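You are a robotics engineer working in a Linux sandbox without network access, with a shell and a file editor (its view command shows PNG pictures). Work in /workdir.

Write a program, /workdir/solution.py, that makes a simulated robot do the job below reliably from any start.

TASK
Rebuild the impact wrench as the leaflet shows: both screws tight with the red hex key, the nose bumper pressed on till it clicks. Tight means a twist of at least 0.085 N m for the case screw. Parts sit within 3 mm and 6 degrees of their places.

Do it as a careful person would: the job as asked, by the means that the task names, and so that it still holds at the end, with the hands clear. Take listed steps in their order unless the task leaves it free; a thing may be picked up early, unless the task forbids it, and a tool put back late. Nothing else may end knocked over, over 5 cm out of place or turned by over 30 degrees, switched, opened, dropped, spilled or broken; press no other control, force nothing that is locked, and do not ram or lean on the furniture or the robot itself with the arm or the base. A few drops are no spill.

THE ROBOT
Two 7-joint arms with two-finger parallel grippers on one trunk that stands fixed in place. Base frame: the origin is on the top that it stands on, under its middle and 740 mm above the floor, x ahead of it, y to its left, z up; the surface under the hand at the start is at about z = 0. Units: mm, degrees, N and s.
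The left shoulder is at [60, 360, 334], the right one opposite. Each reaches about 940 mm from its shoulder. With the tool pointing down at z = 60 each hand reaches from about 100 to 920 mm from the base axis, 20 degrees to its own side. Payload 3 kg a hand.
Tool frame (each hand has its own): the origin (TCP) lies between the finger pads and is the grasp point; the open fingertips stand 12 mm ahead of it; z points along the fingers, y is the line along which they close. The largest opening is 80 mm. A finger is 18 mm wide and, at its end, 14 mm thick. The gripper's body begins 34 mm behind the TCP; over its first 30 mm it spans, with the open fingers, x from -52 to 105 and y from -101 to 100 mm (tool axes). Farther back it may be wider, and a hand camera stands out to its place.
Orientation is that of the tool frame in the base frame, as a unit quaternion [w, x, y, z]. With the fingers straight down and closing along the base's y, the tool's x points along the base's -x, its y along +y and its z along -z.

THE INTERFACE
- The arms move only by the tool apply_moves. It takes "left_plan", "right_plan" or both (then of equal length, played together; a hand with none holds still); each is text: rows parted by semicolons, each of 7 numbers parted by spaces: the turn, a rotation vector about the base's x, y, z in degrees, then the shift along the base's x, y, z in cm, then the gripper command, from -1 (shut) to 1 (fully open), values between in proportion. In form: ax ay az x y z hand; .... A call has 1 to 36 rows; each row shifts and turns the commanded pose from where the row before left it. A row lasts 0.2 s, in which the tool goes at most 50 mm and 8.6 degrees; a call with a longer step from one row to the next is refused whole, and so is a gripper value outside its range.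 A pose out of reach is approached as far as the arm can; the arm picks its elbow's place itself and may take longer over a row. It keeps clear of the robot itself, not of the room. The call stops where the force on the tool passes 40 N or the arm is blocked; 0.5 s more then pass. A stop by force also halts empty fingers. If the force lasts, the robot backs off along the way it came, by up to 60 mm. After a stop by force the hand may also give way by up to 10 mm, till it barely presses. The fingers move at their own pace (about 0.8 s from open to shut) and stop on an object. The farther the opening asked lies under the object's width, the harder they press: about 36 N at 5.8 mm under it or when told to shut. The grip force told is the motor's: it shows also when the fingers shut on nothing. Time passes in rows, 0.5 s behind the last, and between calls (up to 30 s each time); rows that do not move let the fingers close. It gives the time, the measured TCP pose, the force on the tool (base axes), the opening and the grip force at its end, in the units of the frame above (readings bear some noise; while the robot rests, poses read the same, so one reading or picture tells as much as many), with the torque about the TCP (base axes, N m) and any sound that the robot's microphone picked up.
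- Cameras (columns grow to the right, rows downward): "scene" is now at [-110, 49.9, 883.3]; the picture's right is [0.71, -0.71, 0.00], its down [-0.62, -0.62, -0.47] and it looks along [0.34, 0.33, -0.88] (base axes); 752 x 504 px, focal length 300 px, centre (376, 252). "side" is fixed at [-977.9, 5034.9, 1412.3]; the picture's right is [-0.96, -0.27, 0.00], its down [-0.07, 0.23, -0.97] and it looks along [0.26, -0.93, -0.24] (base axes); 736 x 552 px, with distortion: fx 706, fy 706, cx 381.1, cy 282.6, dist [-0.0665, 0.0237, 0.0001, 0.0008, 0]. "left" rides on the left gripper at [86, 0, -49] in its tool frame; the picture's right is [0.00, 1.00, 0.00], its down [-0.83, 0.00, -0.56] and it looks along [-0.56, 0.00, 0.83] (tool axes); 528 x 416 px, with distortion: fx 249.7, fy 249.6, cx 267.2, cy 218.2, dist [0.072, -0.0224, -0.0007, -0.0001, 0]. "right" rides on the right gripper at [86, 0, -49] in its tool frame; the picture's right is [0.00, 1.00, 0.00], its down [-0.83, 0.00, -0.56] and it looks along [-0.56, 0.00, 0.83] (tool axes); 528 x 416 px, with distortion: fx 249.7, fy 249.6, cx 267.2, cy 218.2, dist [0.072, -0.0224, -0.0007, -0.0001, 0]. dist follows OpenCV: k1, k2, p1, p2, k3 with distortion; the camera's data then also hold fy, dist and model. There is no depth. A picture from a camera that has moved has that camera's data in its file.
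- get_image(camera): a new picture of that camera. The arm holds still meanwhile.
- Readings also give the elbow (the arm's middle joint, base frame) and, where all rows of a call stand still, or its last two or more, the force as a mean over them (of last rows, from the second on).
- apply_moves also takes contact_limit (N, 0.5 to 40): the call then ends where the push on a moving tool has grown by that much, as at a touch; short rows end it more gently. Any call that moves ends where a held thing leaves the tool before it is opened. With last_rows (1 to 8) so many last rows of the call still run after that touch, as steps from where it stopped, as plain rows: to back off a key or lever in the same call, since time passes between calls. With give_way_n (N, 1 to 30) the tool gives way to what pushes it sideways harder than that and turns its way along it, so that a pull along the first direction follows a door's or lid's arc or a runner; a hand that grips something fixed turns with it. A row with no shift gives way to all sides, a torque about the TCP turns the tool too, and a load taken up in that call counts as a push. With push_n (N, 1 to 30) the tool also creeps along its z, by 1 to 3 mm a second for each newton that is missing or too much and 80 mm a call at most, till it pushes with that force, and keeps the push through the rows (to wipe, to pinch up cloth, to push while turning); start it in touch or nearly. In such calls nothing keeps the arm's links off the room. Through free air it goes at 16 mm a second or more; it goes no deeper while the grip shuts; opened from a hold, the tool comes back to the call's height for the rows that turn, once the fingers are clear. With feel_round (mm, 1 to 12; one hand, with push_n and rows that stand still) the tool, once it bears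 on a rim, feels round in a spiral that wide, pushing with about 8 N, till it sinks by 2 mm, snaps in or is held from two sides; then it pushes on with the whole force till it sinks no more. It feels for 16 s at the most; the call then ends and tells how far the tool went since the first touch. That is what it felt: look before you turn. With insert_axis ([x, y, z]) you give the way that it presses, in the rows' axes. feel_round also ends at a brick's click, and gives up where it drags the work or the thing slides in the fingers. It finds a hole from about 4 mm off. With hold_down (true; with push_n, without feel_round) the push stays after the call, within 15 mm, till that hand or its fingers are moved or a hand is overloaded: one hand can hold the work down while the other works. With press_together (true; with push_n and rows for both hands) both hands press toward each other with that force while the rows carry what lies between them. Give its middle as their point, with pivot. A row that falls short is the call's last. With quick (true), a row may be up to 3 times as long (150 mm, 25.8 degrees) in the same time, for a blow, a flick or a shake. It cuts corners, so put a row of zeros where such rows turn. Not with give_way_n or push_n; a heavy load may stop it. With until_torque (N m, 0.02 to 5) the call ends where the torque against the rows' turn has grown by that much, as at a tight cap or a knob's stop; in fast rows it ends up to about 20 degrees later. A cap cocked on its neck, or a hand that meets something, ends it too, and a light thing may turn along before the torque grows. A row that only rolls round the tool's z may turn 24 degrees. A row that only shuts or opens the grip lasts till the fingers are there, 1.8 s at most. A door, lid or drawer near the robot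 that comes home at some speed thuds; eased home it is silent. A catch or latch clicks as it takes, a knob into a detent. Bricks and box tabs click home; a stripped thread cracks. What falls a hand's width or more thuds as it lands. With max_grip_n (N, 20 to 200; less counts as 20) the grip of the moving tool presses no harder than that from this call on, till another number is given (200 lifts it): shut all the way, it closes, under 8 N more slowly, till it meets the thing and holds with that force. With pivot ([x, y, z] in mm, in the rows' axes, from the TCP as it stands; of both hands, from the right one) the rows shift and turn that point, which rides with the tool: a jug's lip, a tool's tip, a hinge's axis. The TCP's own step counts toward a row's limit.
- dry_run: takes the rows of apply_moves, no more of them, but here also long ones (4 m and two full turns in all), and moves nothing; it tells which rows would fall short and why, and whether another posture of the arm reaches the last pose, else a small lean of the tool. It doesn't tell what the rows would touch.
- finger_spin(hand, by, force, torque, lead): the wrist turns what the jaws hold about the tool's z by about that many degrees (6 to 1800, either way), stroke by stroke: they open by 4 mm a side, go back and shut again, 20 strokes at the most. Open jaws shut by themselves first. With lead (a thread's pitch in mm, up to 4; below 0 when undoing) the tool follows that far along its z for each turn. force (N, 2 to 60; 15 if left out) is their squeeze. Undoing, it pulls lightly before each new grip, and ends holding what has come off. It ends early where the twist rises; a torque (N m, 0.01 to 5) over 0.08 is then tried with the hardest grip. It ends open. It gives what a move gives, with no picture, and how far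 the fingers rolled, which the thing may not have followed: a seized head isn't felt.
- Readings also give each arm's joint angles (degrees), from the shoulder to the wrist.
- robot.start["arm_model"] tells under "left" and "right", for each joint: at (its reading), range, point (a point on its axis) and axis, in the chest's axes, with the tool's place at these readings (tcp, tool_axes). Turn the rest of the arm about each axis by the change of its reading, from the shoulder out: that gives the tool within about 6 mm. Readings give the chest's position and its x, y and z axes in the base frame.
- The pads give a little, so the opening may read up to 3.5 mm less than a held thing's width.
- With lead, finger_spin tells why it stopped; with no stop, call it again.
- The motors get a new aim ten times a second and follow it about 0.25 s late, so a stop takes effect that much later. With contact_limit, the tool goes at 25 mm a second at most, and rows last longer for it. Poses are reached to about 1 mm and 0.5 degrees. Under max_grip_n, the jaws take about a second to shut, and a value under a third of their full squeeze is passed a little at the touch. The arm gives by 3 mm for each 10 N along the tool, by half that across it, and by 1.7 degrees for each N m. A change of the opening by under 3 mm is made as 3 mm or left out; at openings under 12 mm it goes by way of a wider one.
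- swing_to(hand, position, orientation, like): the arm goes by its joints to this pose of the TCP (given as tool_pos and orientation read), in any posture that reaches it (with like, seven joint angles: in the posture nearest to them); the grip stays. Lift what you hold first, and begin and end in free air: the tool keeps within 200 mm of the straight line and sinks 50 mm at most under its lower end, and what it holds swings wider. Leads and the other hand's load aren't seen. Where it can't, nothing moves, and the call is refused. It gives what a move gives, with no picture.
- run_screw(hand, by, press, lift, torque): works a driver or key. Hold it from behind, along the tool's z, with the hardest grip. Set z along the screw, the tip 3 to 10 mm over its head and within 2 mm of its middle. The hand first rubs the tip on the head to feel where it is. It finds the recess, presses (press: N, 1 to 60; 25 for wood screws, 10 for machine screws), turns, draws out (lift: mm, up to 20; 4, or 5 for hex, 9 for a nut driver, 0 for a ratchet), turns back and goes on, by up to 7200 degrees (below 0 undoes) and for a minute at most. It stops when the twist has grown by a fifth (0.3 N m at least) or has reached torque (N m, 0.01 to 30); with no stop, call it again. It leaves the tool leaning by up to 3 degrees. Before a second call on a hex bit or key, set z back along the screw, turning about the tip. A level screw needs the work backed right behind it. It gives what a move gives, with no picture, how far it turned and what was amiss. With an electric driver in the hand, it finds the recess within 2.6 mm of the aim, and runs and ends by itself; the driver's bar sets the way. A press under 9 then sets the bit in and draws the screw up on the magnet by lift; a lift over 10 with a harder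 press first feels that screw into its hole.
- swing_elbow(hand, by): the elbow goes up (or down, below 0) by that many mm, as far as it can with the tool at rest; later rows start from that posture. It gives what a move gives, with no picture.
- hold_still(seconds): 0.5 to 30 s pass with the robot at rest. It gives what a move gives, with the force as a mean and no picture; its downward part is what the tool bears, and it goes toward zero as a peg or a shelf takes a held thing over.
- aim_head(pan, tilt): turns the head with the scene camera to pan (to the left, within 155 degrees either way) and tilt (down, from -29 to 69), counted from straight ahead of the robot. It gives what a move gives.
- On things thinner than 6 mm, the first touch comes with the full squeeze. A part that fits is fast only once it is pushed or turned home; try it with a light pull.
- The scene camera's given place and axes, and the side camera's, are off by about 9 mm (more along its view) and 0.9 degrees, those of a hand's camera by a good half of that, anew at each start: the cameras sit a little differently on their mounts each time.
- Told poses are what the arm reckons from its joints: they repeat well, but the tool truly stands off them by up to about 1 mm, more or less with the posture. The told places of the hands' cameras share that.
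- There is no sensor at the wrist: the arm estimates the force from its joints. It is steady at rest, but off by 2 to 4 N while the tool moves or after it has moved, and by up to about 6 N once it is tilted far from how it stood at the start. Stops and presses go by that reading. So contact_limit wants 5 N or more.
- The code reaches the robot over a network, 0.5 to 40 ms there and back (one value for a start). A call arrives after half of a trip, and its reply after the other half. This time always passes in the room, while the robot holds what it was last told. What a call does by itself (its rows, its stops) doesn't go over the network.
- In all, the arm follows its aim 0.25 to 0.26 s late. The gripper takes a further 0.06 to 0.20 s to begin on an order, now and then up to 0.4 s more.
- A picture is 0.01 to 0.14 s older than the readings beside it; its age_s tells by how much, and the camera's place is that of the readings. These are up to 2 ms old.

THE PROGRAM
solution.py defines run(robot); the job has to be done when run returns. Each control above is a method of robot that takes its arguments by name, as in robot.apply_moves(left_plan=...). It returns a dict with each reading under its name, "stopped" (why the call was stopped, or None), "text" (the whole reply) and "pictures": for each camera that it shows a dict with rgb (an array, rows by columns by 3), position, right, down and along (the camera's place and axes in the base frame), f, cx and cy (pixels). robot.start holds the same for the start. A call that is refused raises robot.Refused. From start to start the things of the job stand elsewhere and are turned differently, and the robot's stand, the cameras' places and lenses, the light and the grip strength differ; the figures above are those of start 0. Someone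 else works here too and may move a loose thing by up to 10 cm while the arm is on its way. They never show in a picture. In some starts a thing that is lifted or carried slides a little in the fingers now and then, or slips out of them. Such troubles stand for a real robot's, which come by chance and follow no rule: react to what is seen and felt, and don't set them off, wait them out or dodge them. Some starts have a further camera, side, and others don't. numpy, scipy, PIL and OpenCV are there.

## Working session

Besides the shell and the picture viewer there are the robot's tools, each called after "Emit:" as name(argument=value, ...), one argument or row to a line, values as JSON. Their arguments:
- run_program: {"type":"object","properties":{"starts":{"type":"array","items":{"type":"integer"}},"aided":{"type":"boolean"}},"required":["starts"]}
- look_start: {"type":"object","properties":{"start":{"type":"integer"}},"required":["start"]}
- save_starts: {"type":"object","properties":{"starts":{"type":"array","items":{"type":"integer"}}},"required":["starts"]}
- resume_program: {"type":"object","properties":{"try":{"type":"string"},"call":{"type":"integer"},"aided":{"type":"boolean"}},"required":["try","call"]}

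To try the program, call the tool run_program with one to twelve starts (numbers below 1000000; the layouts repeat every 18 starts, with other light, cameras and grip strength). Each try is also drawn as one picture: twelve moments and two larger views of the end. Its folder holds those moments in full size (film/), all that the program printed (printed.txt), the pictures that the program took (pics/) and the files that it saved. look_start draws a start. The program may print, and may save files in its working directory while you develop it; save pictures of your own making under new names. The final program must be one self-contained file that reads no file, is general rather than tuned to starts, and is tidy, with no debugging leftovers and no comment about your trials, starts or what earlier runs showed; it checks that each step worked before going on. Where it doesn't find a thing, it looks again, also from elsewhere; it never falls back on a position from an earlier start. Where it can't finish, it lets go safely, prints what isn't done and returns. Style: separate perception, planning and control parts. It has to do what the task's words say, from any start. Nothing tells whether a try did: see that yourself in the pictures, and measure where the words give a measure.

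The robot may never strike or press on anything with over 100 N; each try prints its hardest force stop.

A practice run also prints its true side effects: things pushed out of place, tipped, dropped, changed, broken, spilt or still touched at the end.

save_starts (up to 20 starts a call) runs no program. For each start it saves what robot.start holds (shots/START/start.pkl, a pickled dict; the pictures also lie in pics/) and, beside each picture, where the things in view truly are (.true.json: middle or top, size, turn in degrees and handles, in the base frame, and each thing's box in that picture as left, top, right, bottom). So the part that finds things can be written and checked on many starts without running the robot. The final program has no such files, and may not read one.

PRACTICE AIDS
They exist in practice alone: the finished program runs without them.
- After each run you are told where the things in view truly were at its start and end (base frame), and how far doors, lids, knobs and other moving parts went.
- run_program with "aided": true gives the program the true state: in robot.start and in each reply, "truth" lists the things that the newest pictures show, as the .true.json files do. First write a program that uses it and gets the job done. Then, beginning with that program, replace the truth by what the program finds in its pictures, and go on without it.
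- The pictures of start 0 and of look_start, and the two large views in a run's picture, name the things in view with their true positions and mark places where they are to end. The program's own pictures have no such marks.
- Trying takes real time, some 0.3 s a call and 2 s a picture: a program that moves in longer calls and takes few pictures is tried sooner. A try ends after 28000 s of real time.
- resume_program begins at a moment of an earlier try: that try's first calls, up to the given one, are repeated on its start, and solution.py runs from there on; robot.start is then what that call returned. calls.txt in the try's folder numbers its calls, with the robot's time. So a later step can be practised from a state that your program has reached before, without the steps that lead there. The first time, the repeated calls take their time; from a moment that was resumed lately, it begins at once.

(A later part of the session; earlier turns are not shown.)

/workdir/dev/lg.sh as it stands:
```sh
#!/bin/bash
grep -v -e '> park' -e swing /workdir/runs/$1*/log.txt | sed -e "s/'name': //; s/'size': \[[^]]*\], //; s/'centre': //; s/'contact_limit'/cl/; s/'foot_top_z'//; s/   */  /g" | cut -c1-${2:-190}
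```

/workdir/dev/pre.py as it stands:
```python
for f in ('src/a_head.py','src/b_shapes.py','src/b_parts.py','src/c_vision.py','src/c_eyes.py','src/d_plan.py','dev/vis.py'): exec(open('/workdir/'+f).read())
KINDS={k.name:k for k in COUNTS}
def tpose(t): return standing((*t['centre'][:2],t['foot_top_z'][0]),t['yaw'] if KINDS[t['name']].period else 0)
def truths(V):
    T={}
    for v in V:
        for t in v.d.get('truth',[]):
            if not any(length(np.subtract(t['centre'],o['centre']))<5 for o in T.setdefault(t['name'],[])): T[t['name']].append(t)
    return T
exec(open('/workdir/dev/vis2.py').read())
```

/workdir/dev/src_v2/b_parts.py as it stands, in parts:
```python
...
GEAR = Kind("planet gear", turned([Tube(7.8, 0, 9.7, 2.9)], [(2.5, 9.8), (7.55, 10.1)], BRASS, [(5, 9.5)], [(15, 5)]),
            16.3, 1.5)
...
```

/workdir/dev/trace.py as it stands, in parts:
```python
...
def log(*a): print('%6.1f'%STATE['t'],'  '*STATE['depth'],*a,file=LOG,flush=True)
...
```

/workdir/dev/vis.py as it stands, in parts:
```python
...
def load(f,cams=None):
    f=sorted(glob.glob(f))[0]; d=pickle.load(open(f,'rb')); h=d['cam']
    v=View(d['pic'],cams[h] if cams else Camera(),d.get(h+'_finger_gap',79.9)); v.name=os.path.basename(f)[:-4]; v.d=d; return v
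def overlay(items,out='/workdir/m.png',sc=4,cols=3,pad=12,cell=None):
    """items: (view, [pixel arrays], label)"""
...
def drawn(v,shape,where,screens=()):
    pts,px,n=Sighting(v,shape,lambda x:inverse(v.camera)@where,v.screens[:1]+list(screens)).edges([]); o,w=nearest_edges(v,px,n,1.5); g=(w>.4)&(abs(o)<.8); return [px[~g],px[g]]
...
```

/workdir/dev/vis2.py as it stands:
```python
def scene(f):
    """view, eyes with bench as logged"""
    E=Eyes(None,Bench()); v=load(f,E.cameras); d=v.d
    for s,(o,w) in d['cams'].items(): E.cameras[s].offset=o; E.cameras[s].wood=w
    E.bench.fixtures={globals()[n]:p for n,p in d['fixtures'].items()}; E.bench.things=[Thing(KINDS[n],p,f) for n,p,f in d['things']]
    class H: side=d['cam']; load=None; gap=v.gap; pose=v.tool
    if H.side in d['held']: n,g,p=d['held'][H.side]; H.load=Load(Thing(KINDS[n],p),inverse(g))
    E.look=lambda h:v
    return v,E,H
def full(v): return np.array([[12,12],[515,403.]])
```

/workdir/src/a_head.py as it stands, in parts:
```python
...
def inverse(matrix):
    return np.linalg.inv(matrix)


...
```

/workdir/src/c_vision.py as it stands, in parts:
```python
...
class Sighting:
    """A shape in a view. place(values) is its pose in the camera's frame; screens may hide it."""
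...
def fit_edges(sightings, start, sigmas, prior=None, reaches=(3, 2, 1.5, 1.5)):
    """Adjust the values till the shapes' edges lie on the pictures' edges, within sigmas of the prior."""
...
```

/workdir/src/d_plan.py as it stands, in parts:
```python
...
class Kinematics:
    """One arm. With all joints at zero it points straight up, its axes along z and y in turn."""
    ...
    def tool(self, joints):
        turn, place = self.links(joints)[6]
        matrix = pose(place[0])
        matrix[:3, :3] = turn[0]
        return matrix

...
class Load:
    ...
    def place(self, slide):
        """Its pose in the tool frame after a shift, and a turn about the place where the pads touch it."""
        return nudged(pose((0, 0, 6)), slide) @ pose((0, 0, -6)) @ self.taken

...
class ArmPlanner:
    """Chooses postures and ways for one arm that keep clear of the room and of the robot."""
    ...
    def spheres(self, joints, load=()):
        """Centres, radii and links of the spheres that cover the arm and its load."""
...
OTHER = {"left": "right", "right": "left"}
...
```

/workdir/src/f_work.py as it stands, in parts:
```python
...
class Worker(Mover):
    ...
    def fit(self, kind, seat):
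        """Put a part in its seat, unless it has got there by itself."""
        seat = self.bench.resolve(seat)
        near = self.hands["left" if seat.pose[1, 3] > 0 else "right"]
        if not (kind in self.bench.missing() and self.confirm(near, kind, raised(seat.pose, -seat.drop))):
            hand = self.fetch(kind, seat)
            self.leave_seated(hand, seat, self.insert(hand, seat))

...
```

```bash
cd /workdir; sed -e "s/'contact_limit'/cl/; s/   */  /g" runs/028_start44/log.txt | awk '$1>=140 && $1<264' | grep -v -e '> aim' -e '< aim' -e '> find' -e '< take' -e '< grasp' | cut -c1-200 | head -90
```

```text
 142.2  #82 swing r <275.2 115.2 120.8 y120.5 t23.9> F [-1.1 -0.1 -1.5] gap 16.1  dq2 
 142.2  < bring <277.8 111.2 70.0 y110.3 t0.0>
 142.2  grip m0.55 [ 2.4 -0.1  7.  0.  36.5 -0. ] err[ 4.5 -7.  -4.1] yaw-0 tilt0
 142.2  measure fixture m0.67 [ 0.2  0.  0.  0.  0.  -0.7] <284.9 99.6 70.0 y-0.2 t0.0>
 142.2  > bring right seat<277.8 111.2 70.0 y0.5 t0.0>
 143.3  #85 swing r <274.3 114.7 170.5 y120.4 t24.0> F [-2.2  0.  -2.2] gap 16.1  dq0 
 145.3  #86 swing r <276.6 112.7 128.2 y120.6 t12.2> F [-2.  1.  -2.2] gap 16.1  dq3 
 145.3  < bring <277.8 111.2 70.0 y110.3 t0.0>
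 145.3  grip m0.51 [ 0.  -0.1  0.  0.  -0.  -0. ] err[ 1.1 -3.5 -8.4] yaw-0 tilt36
 145.3  measure fixture m0.65 [-0.8  0.9  0.  0.  0.  -0.6] <283.9 100.5 70.0 y-0.1 t0.0>
 146.3  #89 apply r <277.1 113.1 110.8 y119.8 t12.7> F [-2.4  0.7  0.1] gap 16.1  
 146.3  grip m0.48 [-0.1 -0.2 -0.  0.  0.  -0. ] err[ 1.8 -3.2 -7.5] yaw-0 tilt37
 146.3  measure fixture m0.42 [-0.7  1.1  0.  0.  0.  -1.6] <284.0 100.6 70.0 y-1.1 t0.0>
 147.2  #91 apply r <276.9 113.0 109.9 y118.8 t12.9> F [-1.8 -0.4 -0.6] gap 16.1  
 147.2  MISS gear r 4.76 tool -4.63 0.38 grip -3.61 0.03 tilt 37.0
 149.3  #92 apply r <276.8 113.4 102.4 y118.8 t12.9> F [-1.2 -0.2  0. ] gap 16.1 {cl: 6}  stopped in row 8 (right hand): TOUCH
 155.2  #93 apply r <269.4 115.5 90.6 y118.8 t12.8> F [-0.1  0.8 -1.2] gap 16.1 {'push_n': 10, 'feel_round': 3}  the right tool went since the first touch: [-7.3, 2.0, -11.9] | stopped in row 3 (right
 155.2  < insert <277.4 112.4 70.0 y108.7 t0.0>
 155.2  > let_go right <277.4 112.4 70.0 y108.7 t0.0>
 156.3  #94 apply r <269.4 115.4 90.5 y118.8 t12.8> F [ 0.2  0.4 -2. ] gap 23.9  
 157.2  #95 apply r <269.7 115.5 105.2 y118.9 t12.7> F [ 1.6 -0.4 -1.8] gap 23.9  
 158.2  #97 apply r <269.2 115.0 136.8 y118.8 t12.7> F [-1.5 -0.4 -1.9] gap 23.9  
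 158.2  < let_go gear<277.4 112.4 70.0 y108.7 t0.0>
 158.2  > seated right planet gear <277.4 112.4 70.0 y108.7 t0.0>
 158.2  measure planet gear m0.27 [ 0.8 -1.8 -0.9  0.1  0.  0. ] err[ 15.2 -10.4  -1. ] yaw-0 tilt0
 160.5  #99 swing r <293.3 120.6 187.7 y-151.1 t4.1> F [-2.3  0.6 -1.3] gap 23.9  dq4 
 160.5  > seated right planet gear <277.4 112.4 70.0 y108.7 t0.0>
 160.5  measure planet gear m0.30 [ 0.8 -1.1 -0.  0.2  0.1 -0. ] err[15.2 -9.7 -0.2] yaw-0 tilt0
 164.2  #101 swing r <276.9 94.7 187.8 y89.1 t4.1> F [-2.  -1.6 -1.7] gap 23.9  dq3 
 164.2  > seated right planet gear <277.4 112.4 70.0 y108.7 t0.0>
 164.2  measure planet gear m0.32 [-2.7 -0.8 -0.2  0.2 -0.3  0. ] err[11.7 -9.3 -0.3] yaw-0 tilt0
 164.2  !! fit Gone('the planet gear does not stay where it is meant to be')
 164.2  > search <277.4 112.4 70.0 y108.7 t0.0>
 167.3  #103 swing r <596.1 -434.3 371.6 y34.5 t5.5> F [-1.1 -0.7 -1.1] gap 23.9  dq0 
 169.2  #104 swing r <124.7 -899.7 410.5 y-17.4 t20.8> F [ 0.6 -0.5  0. ] gap 23.9  dq1 
 172.3  #105 swing l <493.4 509.0 353.8 y8.4 t25.6> F [1.5 0.3 1.3] gap 80.0  dq2 
 175.3  #106 swing l <321.2 112.9 251.2 y0.3 t34.2> F [-1.4  2.3  1. ] gap 80.0  dq0 
 178.8  #108 swing l <422.3 438.2 251.4 y60.3 t34.1> F [-0.8  0.7  1.1] gap 80.0  dq0 
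 180.6  #110 swing l <433.2 98.6 250.6 y-0.3 t34.1> F [-0.7  1.9  1.6] gap 80.0  dq0 
 183.3  #112 swing l <168.2 -97.2 250.8 y-119.9 t34.3> F [0.8 2.2 0.6] gap 80.0  dq2 
 184.7  #114 swing l <168.3 -97.3 360.9 y-119.7 t34.2> F [ 0.1  0.8 -1.5] gap 80.0  dq1 
 188.1  #115 swing l <307.8 -308.3 360.6 y30.0 t34.3> F [-2.5  0.4  1.1] gap 80.0  dq1 
 189.1  #116 swing l <307.9 -308.2 251.4 y29.8 t34.4> F [-0.5  0.7  2. ] gap 80.0  dq1 
 190.8  #118 swing l <610.8 -29.9 373.3 y23.0 t17.8> F [ 0.2 -0.6  0.3] gap 80.0  dq2 
 192.4  #119 swing l <675.9 384.5 480.6 y18.7 t16.1> F [ 0.9 -0.4 -0.2] gap 80.0  dq4 
 194.7  #120 swing l <481.6 752.2 468.5 y19.2 t16.5> F [0.  2.7 0.1] gap 80.0  dq1 
 196.3  #121 swing l <145.7 902.3 317.6 y17.8 t23.1> F [0.9 0.1 1.2] gap 80.0  dq2 
 199.1  #122 swing r <435.9 -638.3 380.1 y-23.1 t20.3> F [-1.1  0.4 -1.3] gap 23.9  dq1 
 201.1  #123 swing r <437.1 -302.2 250.4 y-29.8 t34.4> F [-0.6  0.3 -1. ] gap 23.9  dq4 
 203.2  #124 apply r <437.1 -302.3 250.5 y-30.0 t34.3> F [-1.1  0.8 -0.7] gap 80.0  
 205.6  #126 swing r <423.2 -20.9 250.7 y-0.0 t34.4> F [ 0.8 -2.1 -1.6] gap 80.0  dq1 
 208.0  #128 swing r <223.8 149.7 250.5 y0.0 t34.3> F [-0.3  1.  -3. ] gap 80.0  dq3 
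 210.5  #130 swing r <317.8 378.1 250.5 y-30.0 t34.2> F [-2.8 -0.1 -1. ] gap 80.0  dq0 
 216.2  #132 swing r <629.3 106.4 377.0 y-19.7 t11.7> F [-1.3  0.6  0.9] gap 80.0  dq2 
 217.8  #133 swing r <710.6 -340.5 524.7 y-17.6 t14.2> F [-0.8  0.7 -1.5] gap 80.0  dq4 
 219.3  #134 swing r <496.7 -752.0 516.8 y-19.5 t13.7> F [-0.2  0.6  0.2] gap 80.0  dq3 
 221.8  #135 swing r <145.9 -903.8 319.6 y-17.8 t22.7> F [ 0.2 -0.5 -1.4] gap 80.0  dq3 
 225.0  #136 swing l <384.5 640.2 335.2 y4.6 t22.7> F [0.3 0.7 1.1] gap 80.0  dq2 
 227.3  #137 swing l <355.1 399.7 250.8 y0.2 t14.3> F [-0.2  0.6  0.5] gap 80.0  dq1 
 229.3  #139 swing l <344.5 100.0 250.4 y-0.3 t14.1> F [ 0.5  2.7 -1.5] gap 80.0  dq1 
 231.2  #141 swing l <143.9 -59.8 250.4 y-0.0 t13.9> F [-0.5  2.2 -0.6] gap 80.0  dq1 
 234.6  #143 swing l <292.4 -290.9 250.1 y-120.1 t14.1> F [-0.5  0.8  0.6] gap 80.0  dq2 
 236.3  #145 swing l <603.6 -15.5 377.2 y-86.9 t16.7> F [ 0.  0.1 -0.2] gap 80.0  dq2 
 237.6  #146 swing l <668.0 397.1 479.1 y-50.4 t12.1> F [ 0.  -0.9 -1. ] gap 80.0  dq4 
 239.0  #147 swing l <463.6 754.5 500.4 y-14.4 t6.0> F [ 0.6  0.9 -0.4] gap 80.0  dq1 
 241.2  #148 swing l <128.0 901.0 411.3 y17.3 t20.6> F [-0.3 -0.2  0.2] gap 80.0  dq1 
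 244.3  #149 swing r <434.5 -579.4 329.5 y-5.9 t23.8> F [ 0.6  0.4 -1.1] gap 80.0  dq1 
 246.6  #150 swing r <355.1 -279.9 249.9 y-0.0 t14.0> F [ 0.5  0.7 -1.9] gap 80.0  dq0 
 248.3  #152 swing r <334.7 -20.0 250.5 y0.0 t14.1> F [ 0.1 -0.8 -3.7] gap 80.0  dq1 
 250.2  #154 swing r <157.4 111.3 250.9 y59.9 t14.2> F [-2.3 -0.5 -0.5] gap 80.0  dq6 
 254.5  #156 swing r <318.8 422.2 250.0 y-150.0 t14.2> F [-1.3 -0.9 -2.6] gap 80.0  dq2 
 254.5  > fit planet gear seat<-6.7 11.7 0.0 y-0.0 t0.0>
 254.5  > seated left planet gear <277.8 111.2 70.0 y0.5 t0.0>
 254.5  measure planet gear m0.00 [0. 0. 0. 0. 0. 0.] err[14.8 -9.8 -0.1] yaw0 tilt0
 260.1  #159 swing r <660.8 125.2 408.1 y158.1 t24.8> F [-2.4 -0.1 -0.9] gap 80.0  dq4 
 261.4  #160 swing r <748.7 -166.2 499.9 y123.1 t26.2> F [-2.7 -0.1 -3.1] gap 80.0  dq12 stops so far: 1, the hardest at 138 N | stopped (right hand): the force on the tool passed its limit at 138 N (
 261.4  !! fit Trouble('the right arm was stopped: stopped (right hand): the force on the tool passed its limit at 138 N (the readings are from after the stop); the commanded pose is now the measured 
 261.4  > fit planet gear seat<-6.7 11.7 0.0 y-0.0 t0.0>
 261.4  > seated left planet gear <277.8 111.2 70.0 y0.5 t0.0>
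 261.4  measure planet gear m0.00 [0. 0. 0. 0. 0. 0.] err[14.8 -9.8 -0.1] yaw0 tilt0
 262.4  #162 swing r <747.1 -177.8 504.1 y121.4 t26.6> F [-0.4 -0.6 -2. ] gap 80.0  dq29 stops so far: 2, the hardest at 138 N | stopped (right hand): the force on the tool passed its limit at 40 N (t
 262.4  !! fit Trouble('the right arm was stopped: stopped (right hand): the force on the tool passed its limit at 40 N (the readings are from after the stop); the commanded pose is now the measured o
 262.4  > fit planet gear seat<-6.7 11.7 0.0 y-0.0 t0.0>
 262.4  > seated left planet gear <277.8 111.2 70.0 y0.5 t0.0>
 262.4  measure planet gear m0.00 [0. 0. 0. 0. 0. 0.] err[14.8 -9.8 -0.1] yaw0 tilt0
 263.4  #164 swing r <746.3 -195.4 508.9 y119.4 t26.6> F [-6.1  0.9 -2.4] gap 80.0  dq28 stops so far: 3, the hardest at 138 N | stopped (right hand): the force on the tool passed its limit at 40 N (t
 263.4  !! fit Trouble('the right arm was stopped: stopped (right hand): the force on the tool passed its limit at 40 N (the readings are from after the stop); the commanded pose is now the measured o
 263.4  > fit planet gear seat<-6.7 11.7 0.0 y-0.0 t0.0>
 263.4  > seated left planet gear <277.8 111.2 70.0 y0.5 t0.0>
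 263.4  measure planet gear m0.00 [0. 0. 0. 0. 0. 0.] err[14.8 -9.8 -0.1] yaw0 tilt0
```

View /workdir/runs/028_start44/film.png

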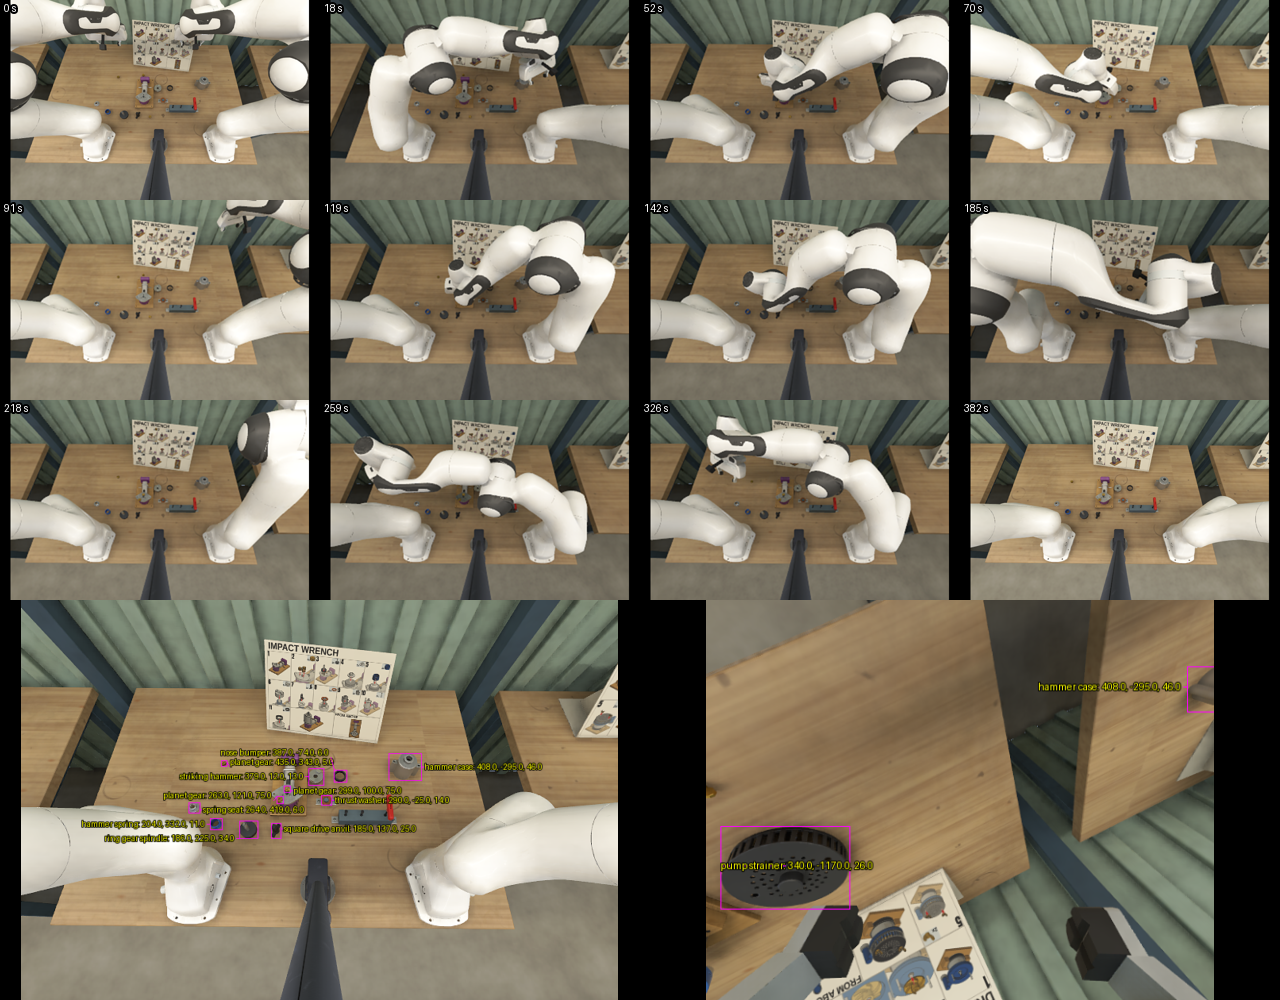

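```bash
cd /workdir; grep -n -e '#23[4-7] ' runs/028_start44/log.txt | cut -c1-150; ls runs/028_start44 | head -8; grep -n "^16[0-2]\b\|^23[5-6]\b" runs/028_start44/calls.txt | cut -c1-330; cat > dev/t29.py <<'E'
exec(open('/workdir/dev/pre.py').read())
st=pickle.load(open(sorted(glob.glob('/workdir/shots/*/start.pkl'))[0],'rb'))
K={s:Kinematics(st['arm_model'][s],st['chest position']) for s in OTHER}
for f in sorted(glob.glob('/workdir/runs/028_start44/016*pkl')):
    d=pickle.load(open(f,'rb')); q=np.array(d['right_joint angles']); c,r,o=ArmPlanner(K['right']).spheres(q); i=(c[0,:,0]+r).argmax(); print(f[-20:],q,c[0,i],r[i],o[i],(c[0,:,0]+r).max())
it=[]
for f in sorted(glob.glob('/workdir/runs/028_start44/00[78]*aim*'))[:2]:
    v,E,H=scene(f); print(f); it.append((v,drawn(v,GEAR.shape,v.tool@inverse(H.load.grip)),f[-20:]))
    v,E,H=scene(f); load=H.load
    s=Sighting(v,GEAR.shape,lambda x:inverse(v.camera)@v.tool@load.place(x),v.screens); print(fit_edges([s],np.zeros(6),(0.7,.4,.5,.5,1.5,.01)), inverse(v.tool)@np.r_[[t for t in v.d['truth'] if t['name']==GEAR.name and t['centre'][2]>85][0]['centre'],1], load.place(np.zeros(6))@[0,0,5,1])
overlay(it,cell=500,cols=2,pad=40)
E
python3 dev/t29.py
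```

```text
292: 375.3    #235 swing r <660.1 124.7 405.1 y158.1 t24.7> F [-0.5  1.9 -1.4] gap 80.0  dq5 stops so far: 3, the hardest at 138 N
293: 376.8    #236 swing r <747.6 -291.5 529.1 y109.7 t28.6> F [ 3.  -0.5 -0.9] gap 80.0  dq5 stops so far: 4, the hardest at 328 N | stopped (right h
295: 377.4  #237 swing l <129.6 899.0 410.0 y17.3 t20.8> F [ 0.5  0.  -0.3] gap 80.0  dq31 stops so far: 5, the hardest at 328 N | stopped (right hand
0004_survey.pkl
0006_survey.pkl
0008_survey.pkl
0012_survey.pkl
0019_survey.pkl
0021_survey.pkl
0023_survey.pkl
0025_survey.pkl
160:160 261.4 s swing_to
161:161 261.4 s get_image
162:162 262.4 s swing_to
235:235 375.3 s swing_to
236:236 376.8 s swing_to
rt44/0161_seated.pkl [  45.    23.5  -32.2   71.8   -8.8   71.9 -102.6] [ 796.34 -107.24  563.98] 25.0 6 821.3443757083749
rt44/0163_seated.pkl [  44.8   22.6  -32.5   72.6   -9.7   72.1 -101.5] [ 796.24 -120.4   567.82] 25.0 6 821.2449601844978
rt44/0165_seated.pkl [  44.2   21.2  -32.8   74.1  -10.1   71.5 -100.5] [ 796.8  -139.41  572.84] 25.0 6 821.8035458961682
/workdir/runs/028_start44/0084_aim_gear.pkl
Fit(values=array([-0.76, -0.05, -0.6 ,  0.  ,  0.04, -0.  ]), match=0.41984868244616813, count=52) [-0.29  0.23 11.41  1.  ] [-0.64  0.   12.3   1.  ]Traceback (most recent call last):
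  File "/workdir/dev/t29.py", line 8, in <module>
    v,E,H=scene(f); print(f); it.append((v,drawn(v,GEAR.shape,v.tool@inverse(H.load.grip)),f[-20:]))
          ~~~~~^^^
  File "<string>", line 3, in scene
TypeError: 'Load' object is not callable
```

View /workdir/m.png

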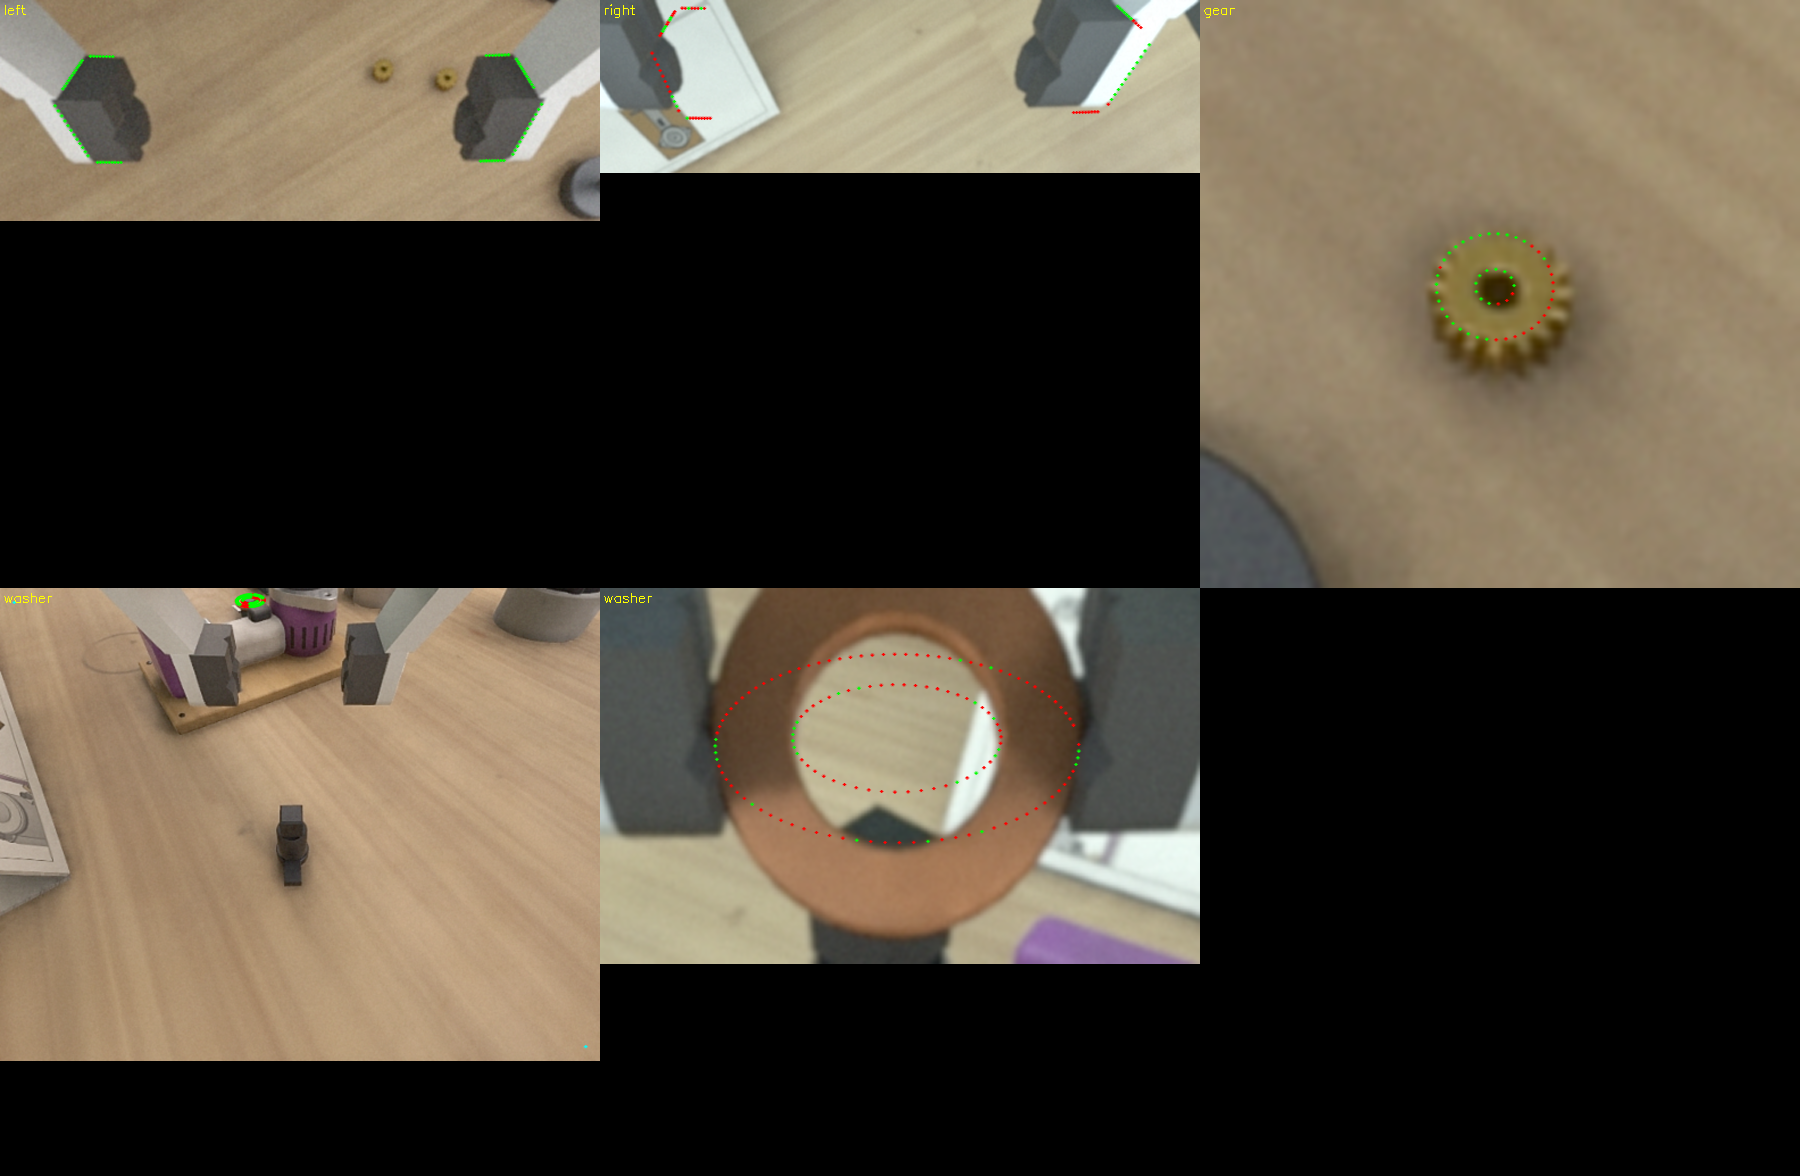

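```bash
cd /workdir; cat > dev/t29.py <<'E'
exec(open('/workdir/dev/pre.py').read())
it=[]
for f in ['/workdir/runs/028_start44/0084*']+[sorted(glob.glob('/workdir/runs/028_start%d/*aim_gear*'%s))[k] for s,k in ((41,0),(41,3),(45,1),(46,1),(49,0),(51,0),(51,3))]:
    v,E,H=scene(f); fit=fit_edges([Sighting(v,GEAR.shape,lambda x:inverse(v.camera)@v.tool@H.load.place(x),v.screens)],np.zeros(6),(0.7,.4,.5,.5,1.5,.01))
    it.append((v,drawn(v,GEAR.shape,v.tool@H.load.place(fit.values)),'%s %.2f'%(v.name[:4],fit.match)))
overlay(it,cell=300,cols=4,pad=22)
E
python3 dev/t29.py; for s in 41 45 46 49 51; do echo == $s; grep MISS runs/028_start$s/log.txt | awk '{printf "%s %s %s (%s %s|%s %s) t%s; ",$3,$4,$5,$7,$8,$10,$11,$13}'; echo; done
```

```text
== 41
gear l 1.06 (-0.57 -0.89|0.61 -0.28) t0.0; gear l 0.31 (0.15 0.28|-0.09 0.51) t0.0; gear l 3.97 (-3.54 -1.25|-1.44 -1.26) t0.0; gear l 3.89 (-3.66 -0.02|-1.45 -0.43) t0.0; gear l 2.39 (-2.05 0.96|-0.05 0.68) t2.0; gear l 1.48 (-1.39 0.13|0.39 -0.16) t0.0; spindle l 0.37 (0.32 -0.18|-0.29 -0.20) t0.0; seat l 0.99 (0.98 -0.14|1.43 -0.37) t0.0; spring r 0.19 (0.08 -0.17|-0.36 0.57) t2.0; hammer r 0.59 (0.59 -0.04|-0.37 -0.09) t1.0; anvil r 1.56 (1.53 0.31|0.99 0.76) t0.0; washer l 1.39 (0.84 -1.11|1.18 -0.36) t0.0; case l 1.20 (1.17 -0.24|0.83 0.01) t0.0; screw l 1.16 (-0.06 1.16|-0.46 0.33) t1.0; screw l 3.29 (0.04 -3.29|0.63 -1.59) t1.0; 
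== 45
gear l 0.97 (-0.97 -0.12|-0.31 -0.24) t0.0; gear l 0.47 (-0.42 -0.21|0.01 -0.45) t0.0; gear l 0.66 (0.50 -0.44|0.68 -0.82) t0.0; spindle l 0.33 (-0.16 0.28|0.07 0.18) t0.0; seat l 0.27 (0.25 0.10|0.11 0.13) t0.0; spring r 0.86 (-0.50 -0.70|-0.49 -0.39) t2.0; hammer r 0.71 (0.66 -0.27|0.78 0.00) t1.0; hammer r 0.65 (0.26 -0.60|-0.10 -0.21) t2.0; hammer r 0.75 (-0.58 0.47|-0.55 0.73) t2.0; hammer l 2.42 (2.37 0.51|2.08 0.08) t0.0; anvil r 3.30 (-2.50 -1.31|-1.68 -0.70) t0.0; washer l 2.30 (-2.20 -0.67|0.29 -1.12) t1.0; case l 1.26 (1.19 -0.42|0.30 -0.59) t0.0; screw l 1.32 (-0.74 1.10|0.07 0.48) t1.0; screw l 1.33 (1.23 -0.22|0.90 0.35) t0.0; 
== 46
gear l 0.42 (0.33 -0.26|0.30 -0.88) t0.0; gear l 2.47 (-2.12 1.28|-2.24 0.94) t0.0; gear l 1.20 (0.45 1.11|0.27 1.51) t1.0; spindle r 1.00 (-0.49 0.88|-0.25 1.12) t0.0; seat r 2.68 (-1.82 1.96|-1.77 1.98) t1.0; spring r 1.57 (1.33 0.84|1.03 0.46) t2.0; hammer r 2.69 (-2.67 0.29|-3.05 0.39) t2.0; hammer r 1.22 (-1.22 -0.05|-1.63 -0.01) t1.0; hammer r 0.32 (-0.30 -0.12|-1.01 -0.10) t1.0; 
== 49
gear l 0.34 (0.33 0.07|0.53 -0.38) t0.0; gear l 1.25 (0.60 -1.10|1.27 -0.94) t0.0; gear l 1.01 (-0.93 0.40|-1.13 0.42) t0.0; spindle l 0.95 (-0.93 0.18|-0.81 0.26) t0.0; seat r 1.61 (0.50 -1.53|0.79 -1.67) t0.0; spring r 1.74 (-1.71 0.29|-1.34 -0.20) t0.0; hammer r 0.49 (0.48 -0.10|0.62 -0.43) t2.0; hammer r 0.57 (-0.37 0.44|-1.26 0.70) t1.0; anvil r 0.95 (0.81 -0.50|-0.08 -0.39) t1.0; washer l 1.18 (0.25 1.15|0.01 0.58) t1.0; case r 0.60 (0.10 0.60|-0.45 0.25) t0.0; screw l 2.21 (-2.15 -0.51|-2.02 -0.35) t1.0; screw l 0.89 (-0.08 -0.89|-0.11 -0.66) t1.0; 
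== 51
gear l 1.09 (0.41 -1.01|-0.41 -1.59) t1.0; gear r 1.01 (0.76 0.67|0.14 -0.51) t0.0; gear r 1.24 (-1.14 0.49|-0.20 0.00) t0.0; spindle l 0.75 (-0.09 -0.75|0.76 -1.15) t0.0; seat l 0.71 (-0.53 -0.48|-0.44 0.37) t1.0; spring l 0.96 (0.47 -0.84|0.73 0.28) t1.0; hammer l 0.70 (0.33 -0.62|0.74 0.36) t2.0; anvil l 0.93 (-0.58 -0.72|0.09 -0.56) t1.0; washer l 0.31 (-0.27 -0.15|0.04 0.35) t1.0; case l 0.73 (0.52 -0.51|1.06 -0.01) t0.0; screw l 0.61 (-0.01 -0.61|-1.00 0.97) t1.0; screw l 1.87 (-1.35 1.19|-1.71 0.28) t0.0; 
```

View /workdir/m.png

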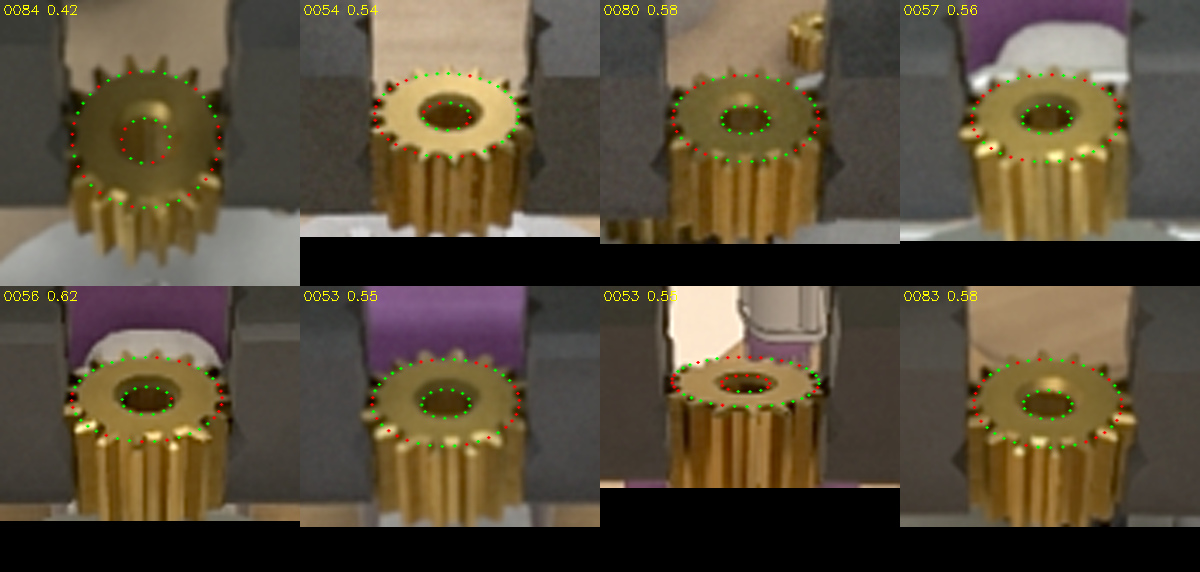

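```bash
cd /workdir; cat > dev/lg.sh <<'E'
#!/bin/bash
# lg.sh run t0 t1 [width]
grep -v -e '> park' -e swing -e '> aim' -e '< aim' -e '> find' -e '< find' -e '< take' -e '< grasp' -e '> bring' -e '< bring' -e '> insert' -e '< insert' -e 'let_go' -e '> seated' -e '< seated' -e '> take' /workdir/runs/$1*/log.txt | awk -v a=${2:-0} -v b=${3:-99999} '$1>=a && $1<=b' | sed -e "s/'contact_limit'/cl/; s/  */ /g; s/'push_n'/push/; s/'feel_round'/feel/; s/the [a-z]* tool went since the first touch/went/; s/stopped in row [0-9]* ([a-z]* hand)//; s/apply //; s/measure /M /; s/\.0\b//g; s/\. / /g" | cut -c1-${4:-170}
E
bash dev/lg.sh 028_start41 112 180 | head -50
```

```text
 112.2 #65 l <322.5 64.8 132.1 y15.2 t0.2> F [ 1.3 -1.1 0.6] gap 32.4 
 112.2 M planet gear m0.67 [-1.2 -1.2 0 0 -0 -0 ] err[-0.5 -0.3 -0.1] yaw-0 tilt0
 114.4 #67 l <321.5 63.8 53.1 y14.8 t0.4> F [ 2.2 -0.2 1.2] gap 32.4 
 114.4 M planet gear m0.73 [ 1.1 -0.1 0 0 -0 -0 ] err[ 0.6 -0.4 -0.1] yaw-0 tilt0
 116.7 #70 l <322.7 63.4 13.2 y14.7 t0.2> F [1 1.3 2.1] gap 32.4 {cl: 8} 
 118 #71 l <322.7 63.4 13.2 y14.7 t0.2> F [0.9 1.3 2.1] gap 16.5 
 118.9 #72 l <322.4 63.7 26 y14.7 t0.2> F [ 1.6 0.3 -0.1] gap 16.5 
 120.6 #74 l <321.9 63.4 133.6 y14.7 t0.3> F [ 0.5 0.5 -0.4] gap 16.5 
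 123.7 grip m0.59 [ 0.2 -0.2 0.2 -0 0.2 -0 ] err[-0.9 -0.8 -0.1] yaw-0 tilt0
 123.7 M fixture m0.66 [ 0 -0.1 0 -0 -0 -0.9] <284.6 -99.8 70 y-0.6 t0>
 124.7 #79 l <278.6 -88.1 100.8 y-60.3 t0.3> F [ 0 -0.2 2.4] gap 16.5 
 124.7 grip m0.57 [ 0.2 -0.2 0.2 -0 0.1 -0 ] err[-0.5 -0.2 0.5] yaw-0 tilt0
 124.7 M fixture m0.67 [ 0.1 -0.3 0 -0 -0 -0.6] <284.6 -99.9 70 y-0.3 t0>
 125.5 #81 l <278.7 -88.4 98.2 y-60.3 t0.3> F [ 0.3 -0.1 2.1] gap 16.5 
 125.5 MISS gear l 0.31 tool 0.15 0.28 grip -0.09 0.51 tilt 0
 128.2 #82 l <277.9 -88.7 85.4 y-60.3 t0.3> F [ 1.3 -0.4 2.3] gap 16.5 {cl: 6} : TOUCH
 129.3 #83 l <278 -88.7 85.4 y-60.3 t0.4> F [ 0.7 -0.2 1 ] gap 24.3 
 130.2 #84 l <278.1 -88.5 100.6 y-60.3 t0.4> F [ 1.5 -1.1 -0.5] gap 24.3 
 131.1 #86 l <278.2 -88 136.3 y-60.3 t0.4> F [ 1.6 -2.3 0.7] gap 24.3 
 131.1 M planet gear m0.50 [ 0.4 -0.9 0.1 0.4 0.3 0 ] err[ 0.4 -1.2 -0 ] yaw-0 tilt0
 131.1 > fit planet gear seat<-6.8 -11.7 0 y-0 t0>
 131.1 > grasp gear<348.1 -262.6 -0 y0 t0> Reach(left <341.7 -260.3 15.9 y-20 t20> hover118 c123 q[ 98 34 -29 114 -1 24 56.])
 138 #90 l <303.6 -246.2 126.9 y-20 t20> F [ 1.3 -1.4 2.5] gap 32.4 
 138 M planet gear m0.57 [-1.7 0.2 0 -0 -0 -0 ] err[-0.6 1.7 -0.1] yaw-0 tilt0
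 141.2 #92 l <327.1 -256.1 53 y-19.9 t19.9> F [ 1.4 -0.3 1.8] gap 32.4 
 141.2 M planet gear m0.64 [ 0.6 -1.8 0 -0 -0 -0 ] err[-0 -0.1 -0.1] yaw-0 tilt0
 143.7 #95 l <341.3 -261.7 16.4 y-19.8 t20> F [ 2.3 -0.2 0.3] gap 32.4 {cl: 8} 
 144.8 #96 l <340.9 -261.9 16.3 y-19.8 t20> F [2.4 0 0.4] gap 16.2 
 145.7 #97 l <340.8 -261.4 28.7 y-19.8 t20> F [ 1.8 0.8 -1.2] gap 16.2 
 147.4 #99 l <340.5 -260.8 136.2 y-19.8 t19.9> F [1.4 0.1 1.2] gap 16.2 
 150.2 grip m0.70 [-0.4 0.1 -0.3 -0 -0.3 -0 ] err[0.4 0.2 0.2] yaw-0 tilt0
 150.2 M fixture m0.68 [ 0.6 -0.3 0 0 -0 -0.4] <285.1 -99.9 70 y-0.1 t0>
 151.2 #104 l <272 -114.9 102.8 y29.6 t19.9> F [1.1 0.3 2.2] gap 16.2 
 151.2 grip m0.67 [-0.4 0.1 -0.3 -0 -0 -0 ] err[0 0.3 0.5] yaw-0 tilt0
 151.2 M fixture m0.75 [2.2 0.9 0 0 0 0.5] <286.7 -98.7 70 y0.9 t0>
 152 #106 l <274.4 -114.7 100.9 y30.6 t19.9> F [0 0.4 1 ] gap 16.2 
 152 MISS gear l 3.97 tool -3.54 -1.25 grip -1.44 -1.26 tilt 0
 153.7 #107 l <273.3 -115.1 96.3 y30.6 t19.9> F [-2.1 2.2 2.5] gap 16.2 {cl: 6} : TOUCH
 156.4 #108 l <272.4 -115.1 88.8 y30.8 t21> F [-1.2 0.8 2.3] gap 16.2 {push: 10, feel: 3} went: [-0.9, -0.2, -7.2] | : it sank and bears again, or is held from two sides
 157.3 #109 l <274.3 -113.4 107.7 y30.8 t19.7> F [ 1.2 0.5 -0.5] gap 16.2 
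 158.2 grip m0.71 [-0.4 0.1 -0.3 -0 -0.2 -0 ] err[-0.1 0.9 0.5] yaw-0 tilt1
 158.2 M fixture m0.78 [1.7 0.9 0 0 0 0.2] <286.3 -98.8 70 y0.5 t0>
 159.2 #113 l <273.7 -114.1 102.6 y30.3 t19.9> F [ 0.9 -0.1 2.9] gap 16.2 
 159.2 grip m0.65 [-0.4 0.1 -0.3 -0 0 0 ] err[0.4 0.6 0.3] yaw-0 tilt1
 159.2 M fixture m0.74 [ 2.1 1.3 0 0 -0 0.6] <286.6 -98.3 70 y0.9 t0>
 160 #115 l <274.5 -114.7 101.3 y30.9 t20.2> F [0.8 0 2.4] gap 16.2 
 160.7 #116 l <274.8 -113.7 101.6 y30.9 t20.2> F [0.6 0.2 2.6] gap 16.2 
 160.7 MISS gear l 3.89 tool -3.66 -0.02 grip -1.45 -0.43 tilt 0
 162.2 #117 l <274.9 -113.7 97.8 y30.8 t20.2> F [1.8 0.7 3.5] gap 16.2 {cl: 6} : TOUCH
 165.8 #118 l <272.9 -114.8 88.8 y31 t20.5> F [-0.1 2 2.8] gap 16.2 {push: 10, feel: 3} went: [-1.9, -1.1, -9] | : it sank and bears again, or is held from two sides
```

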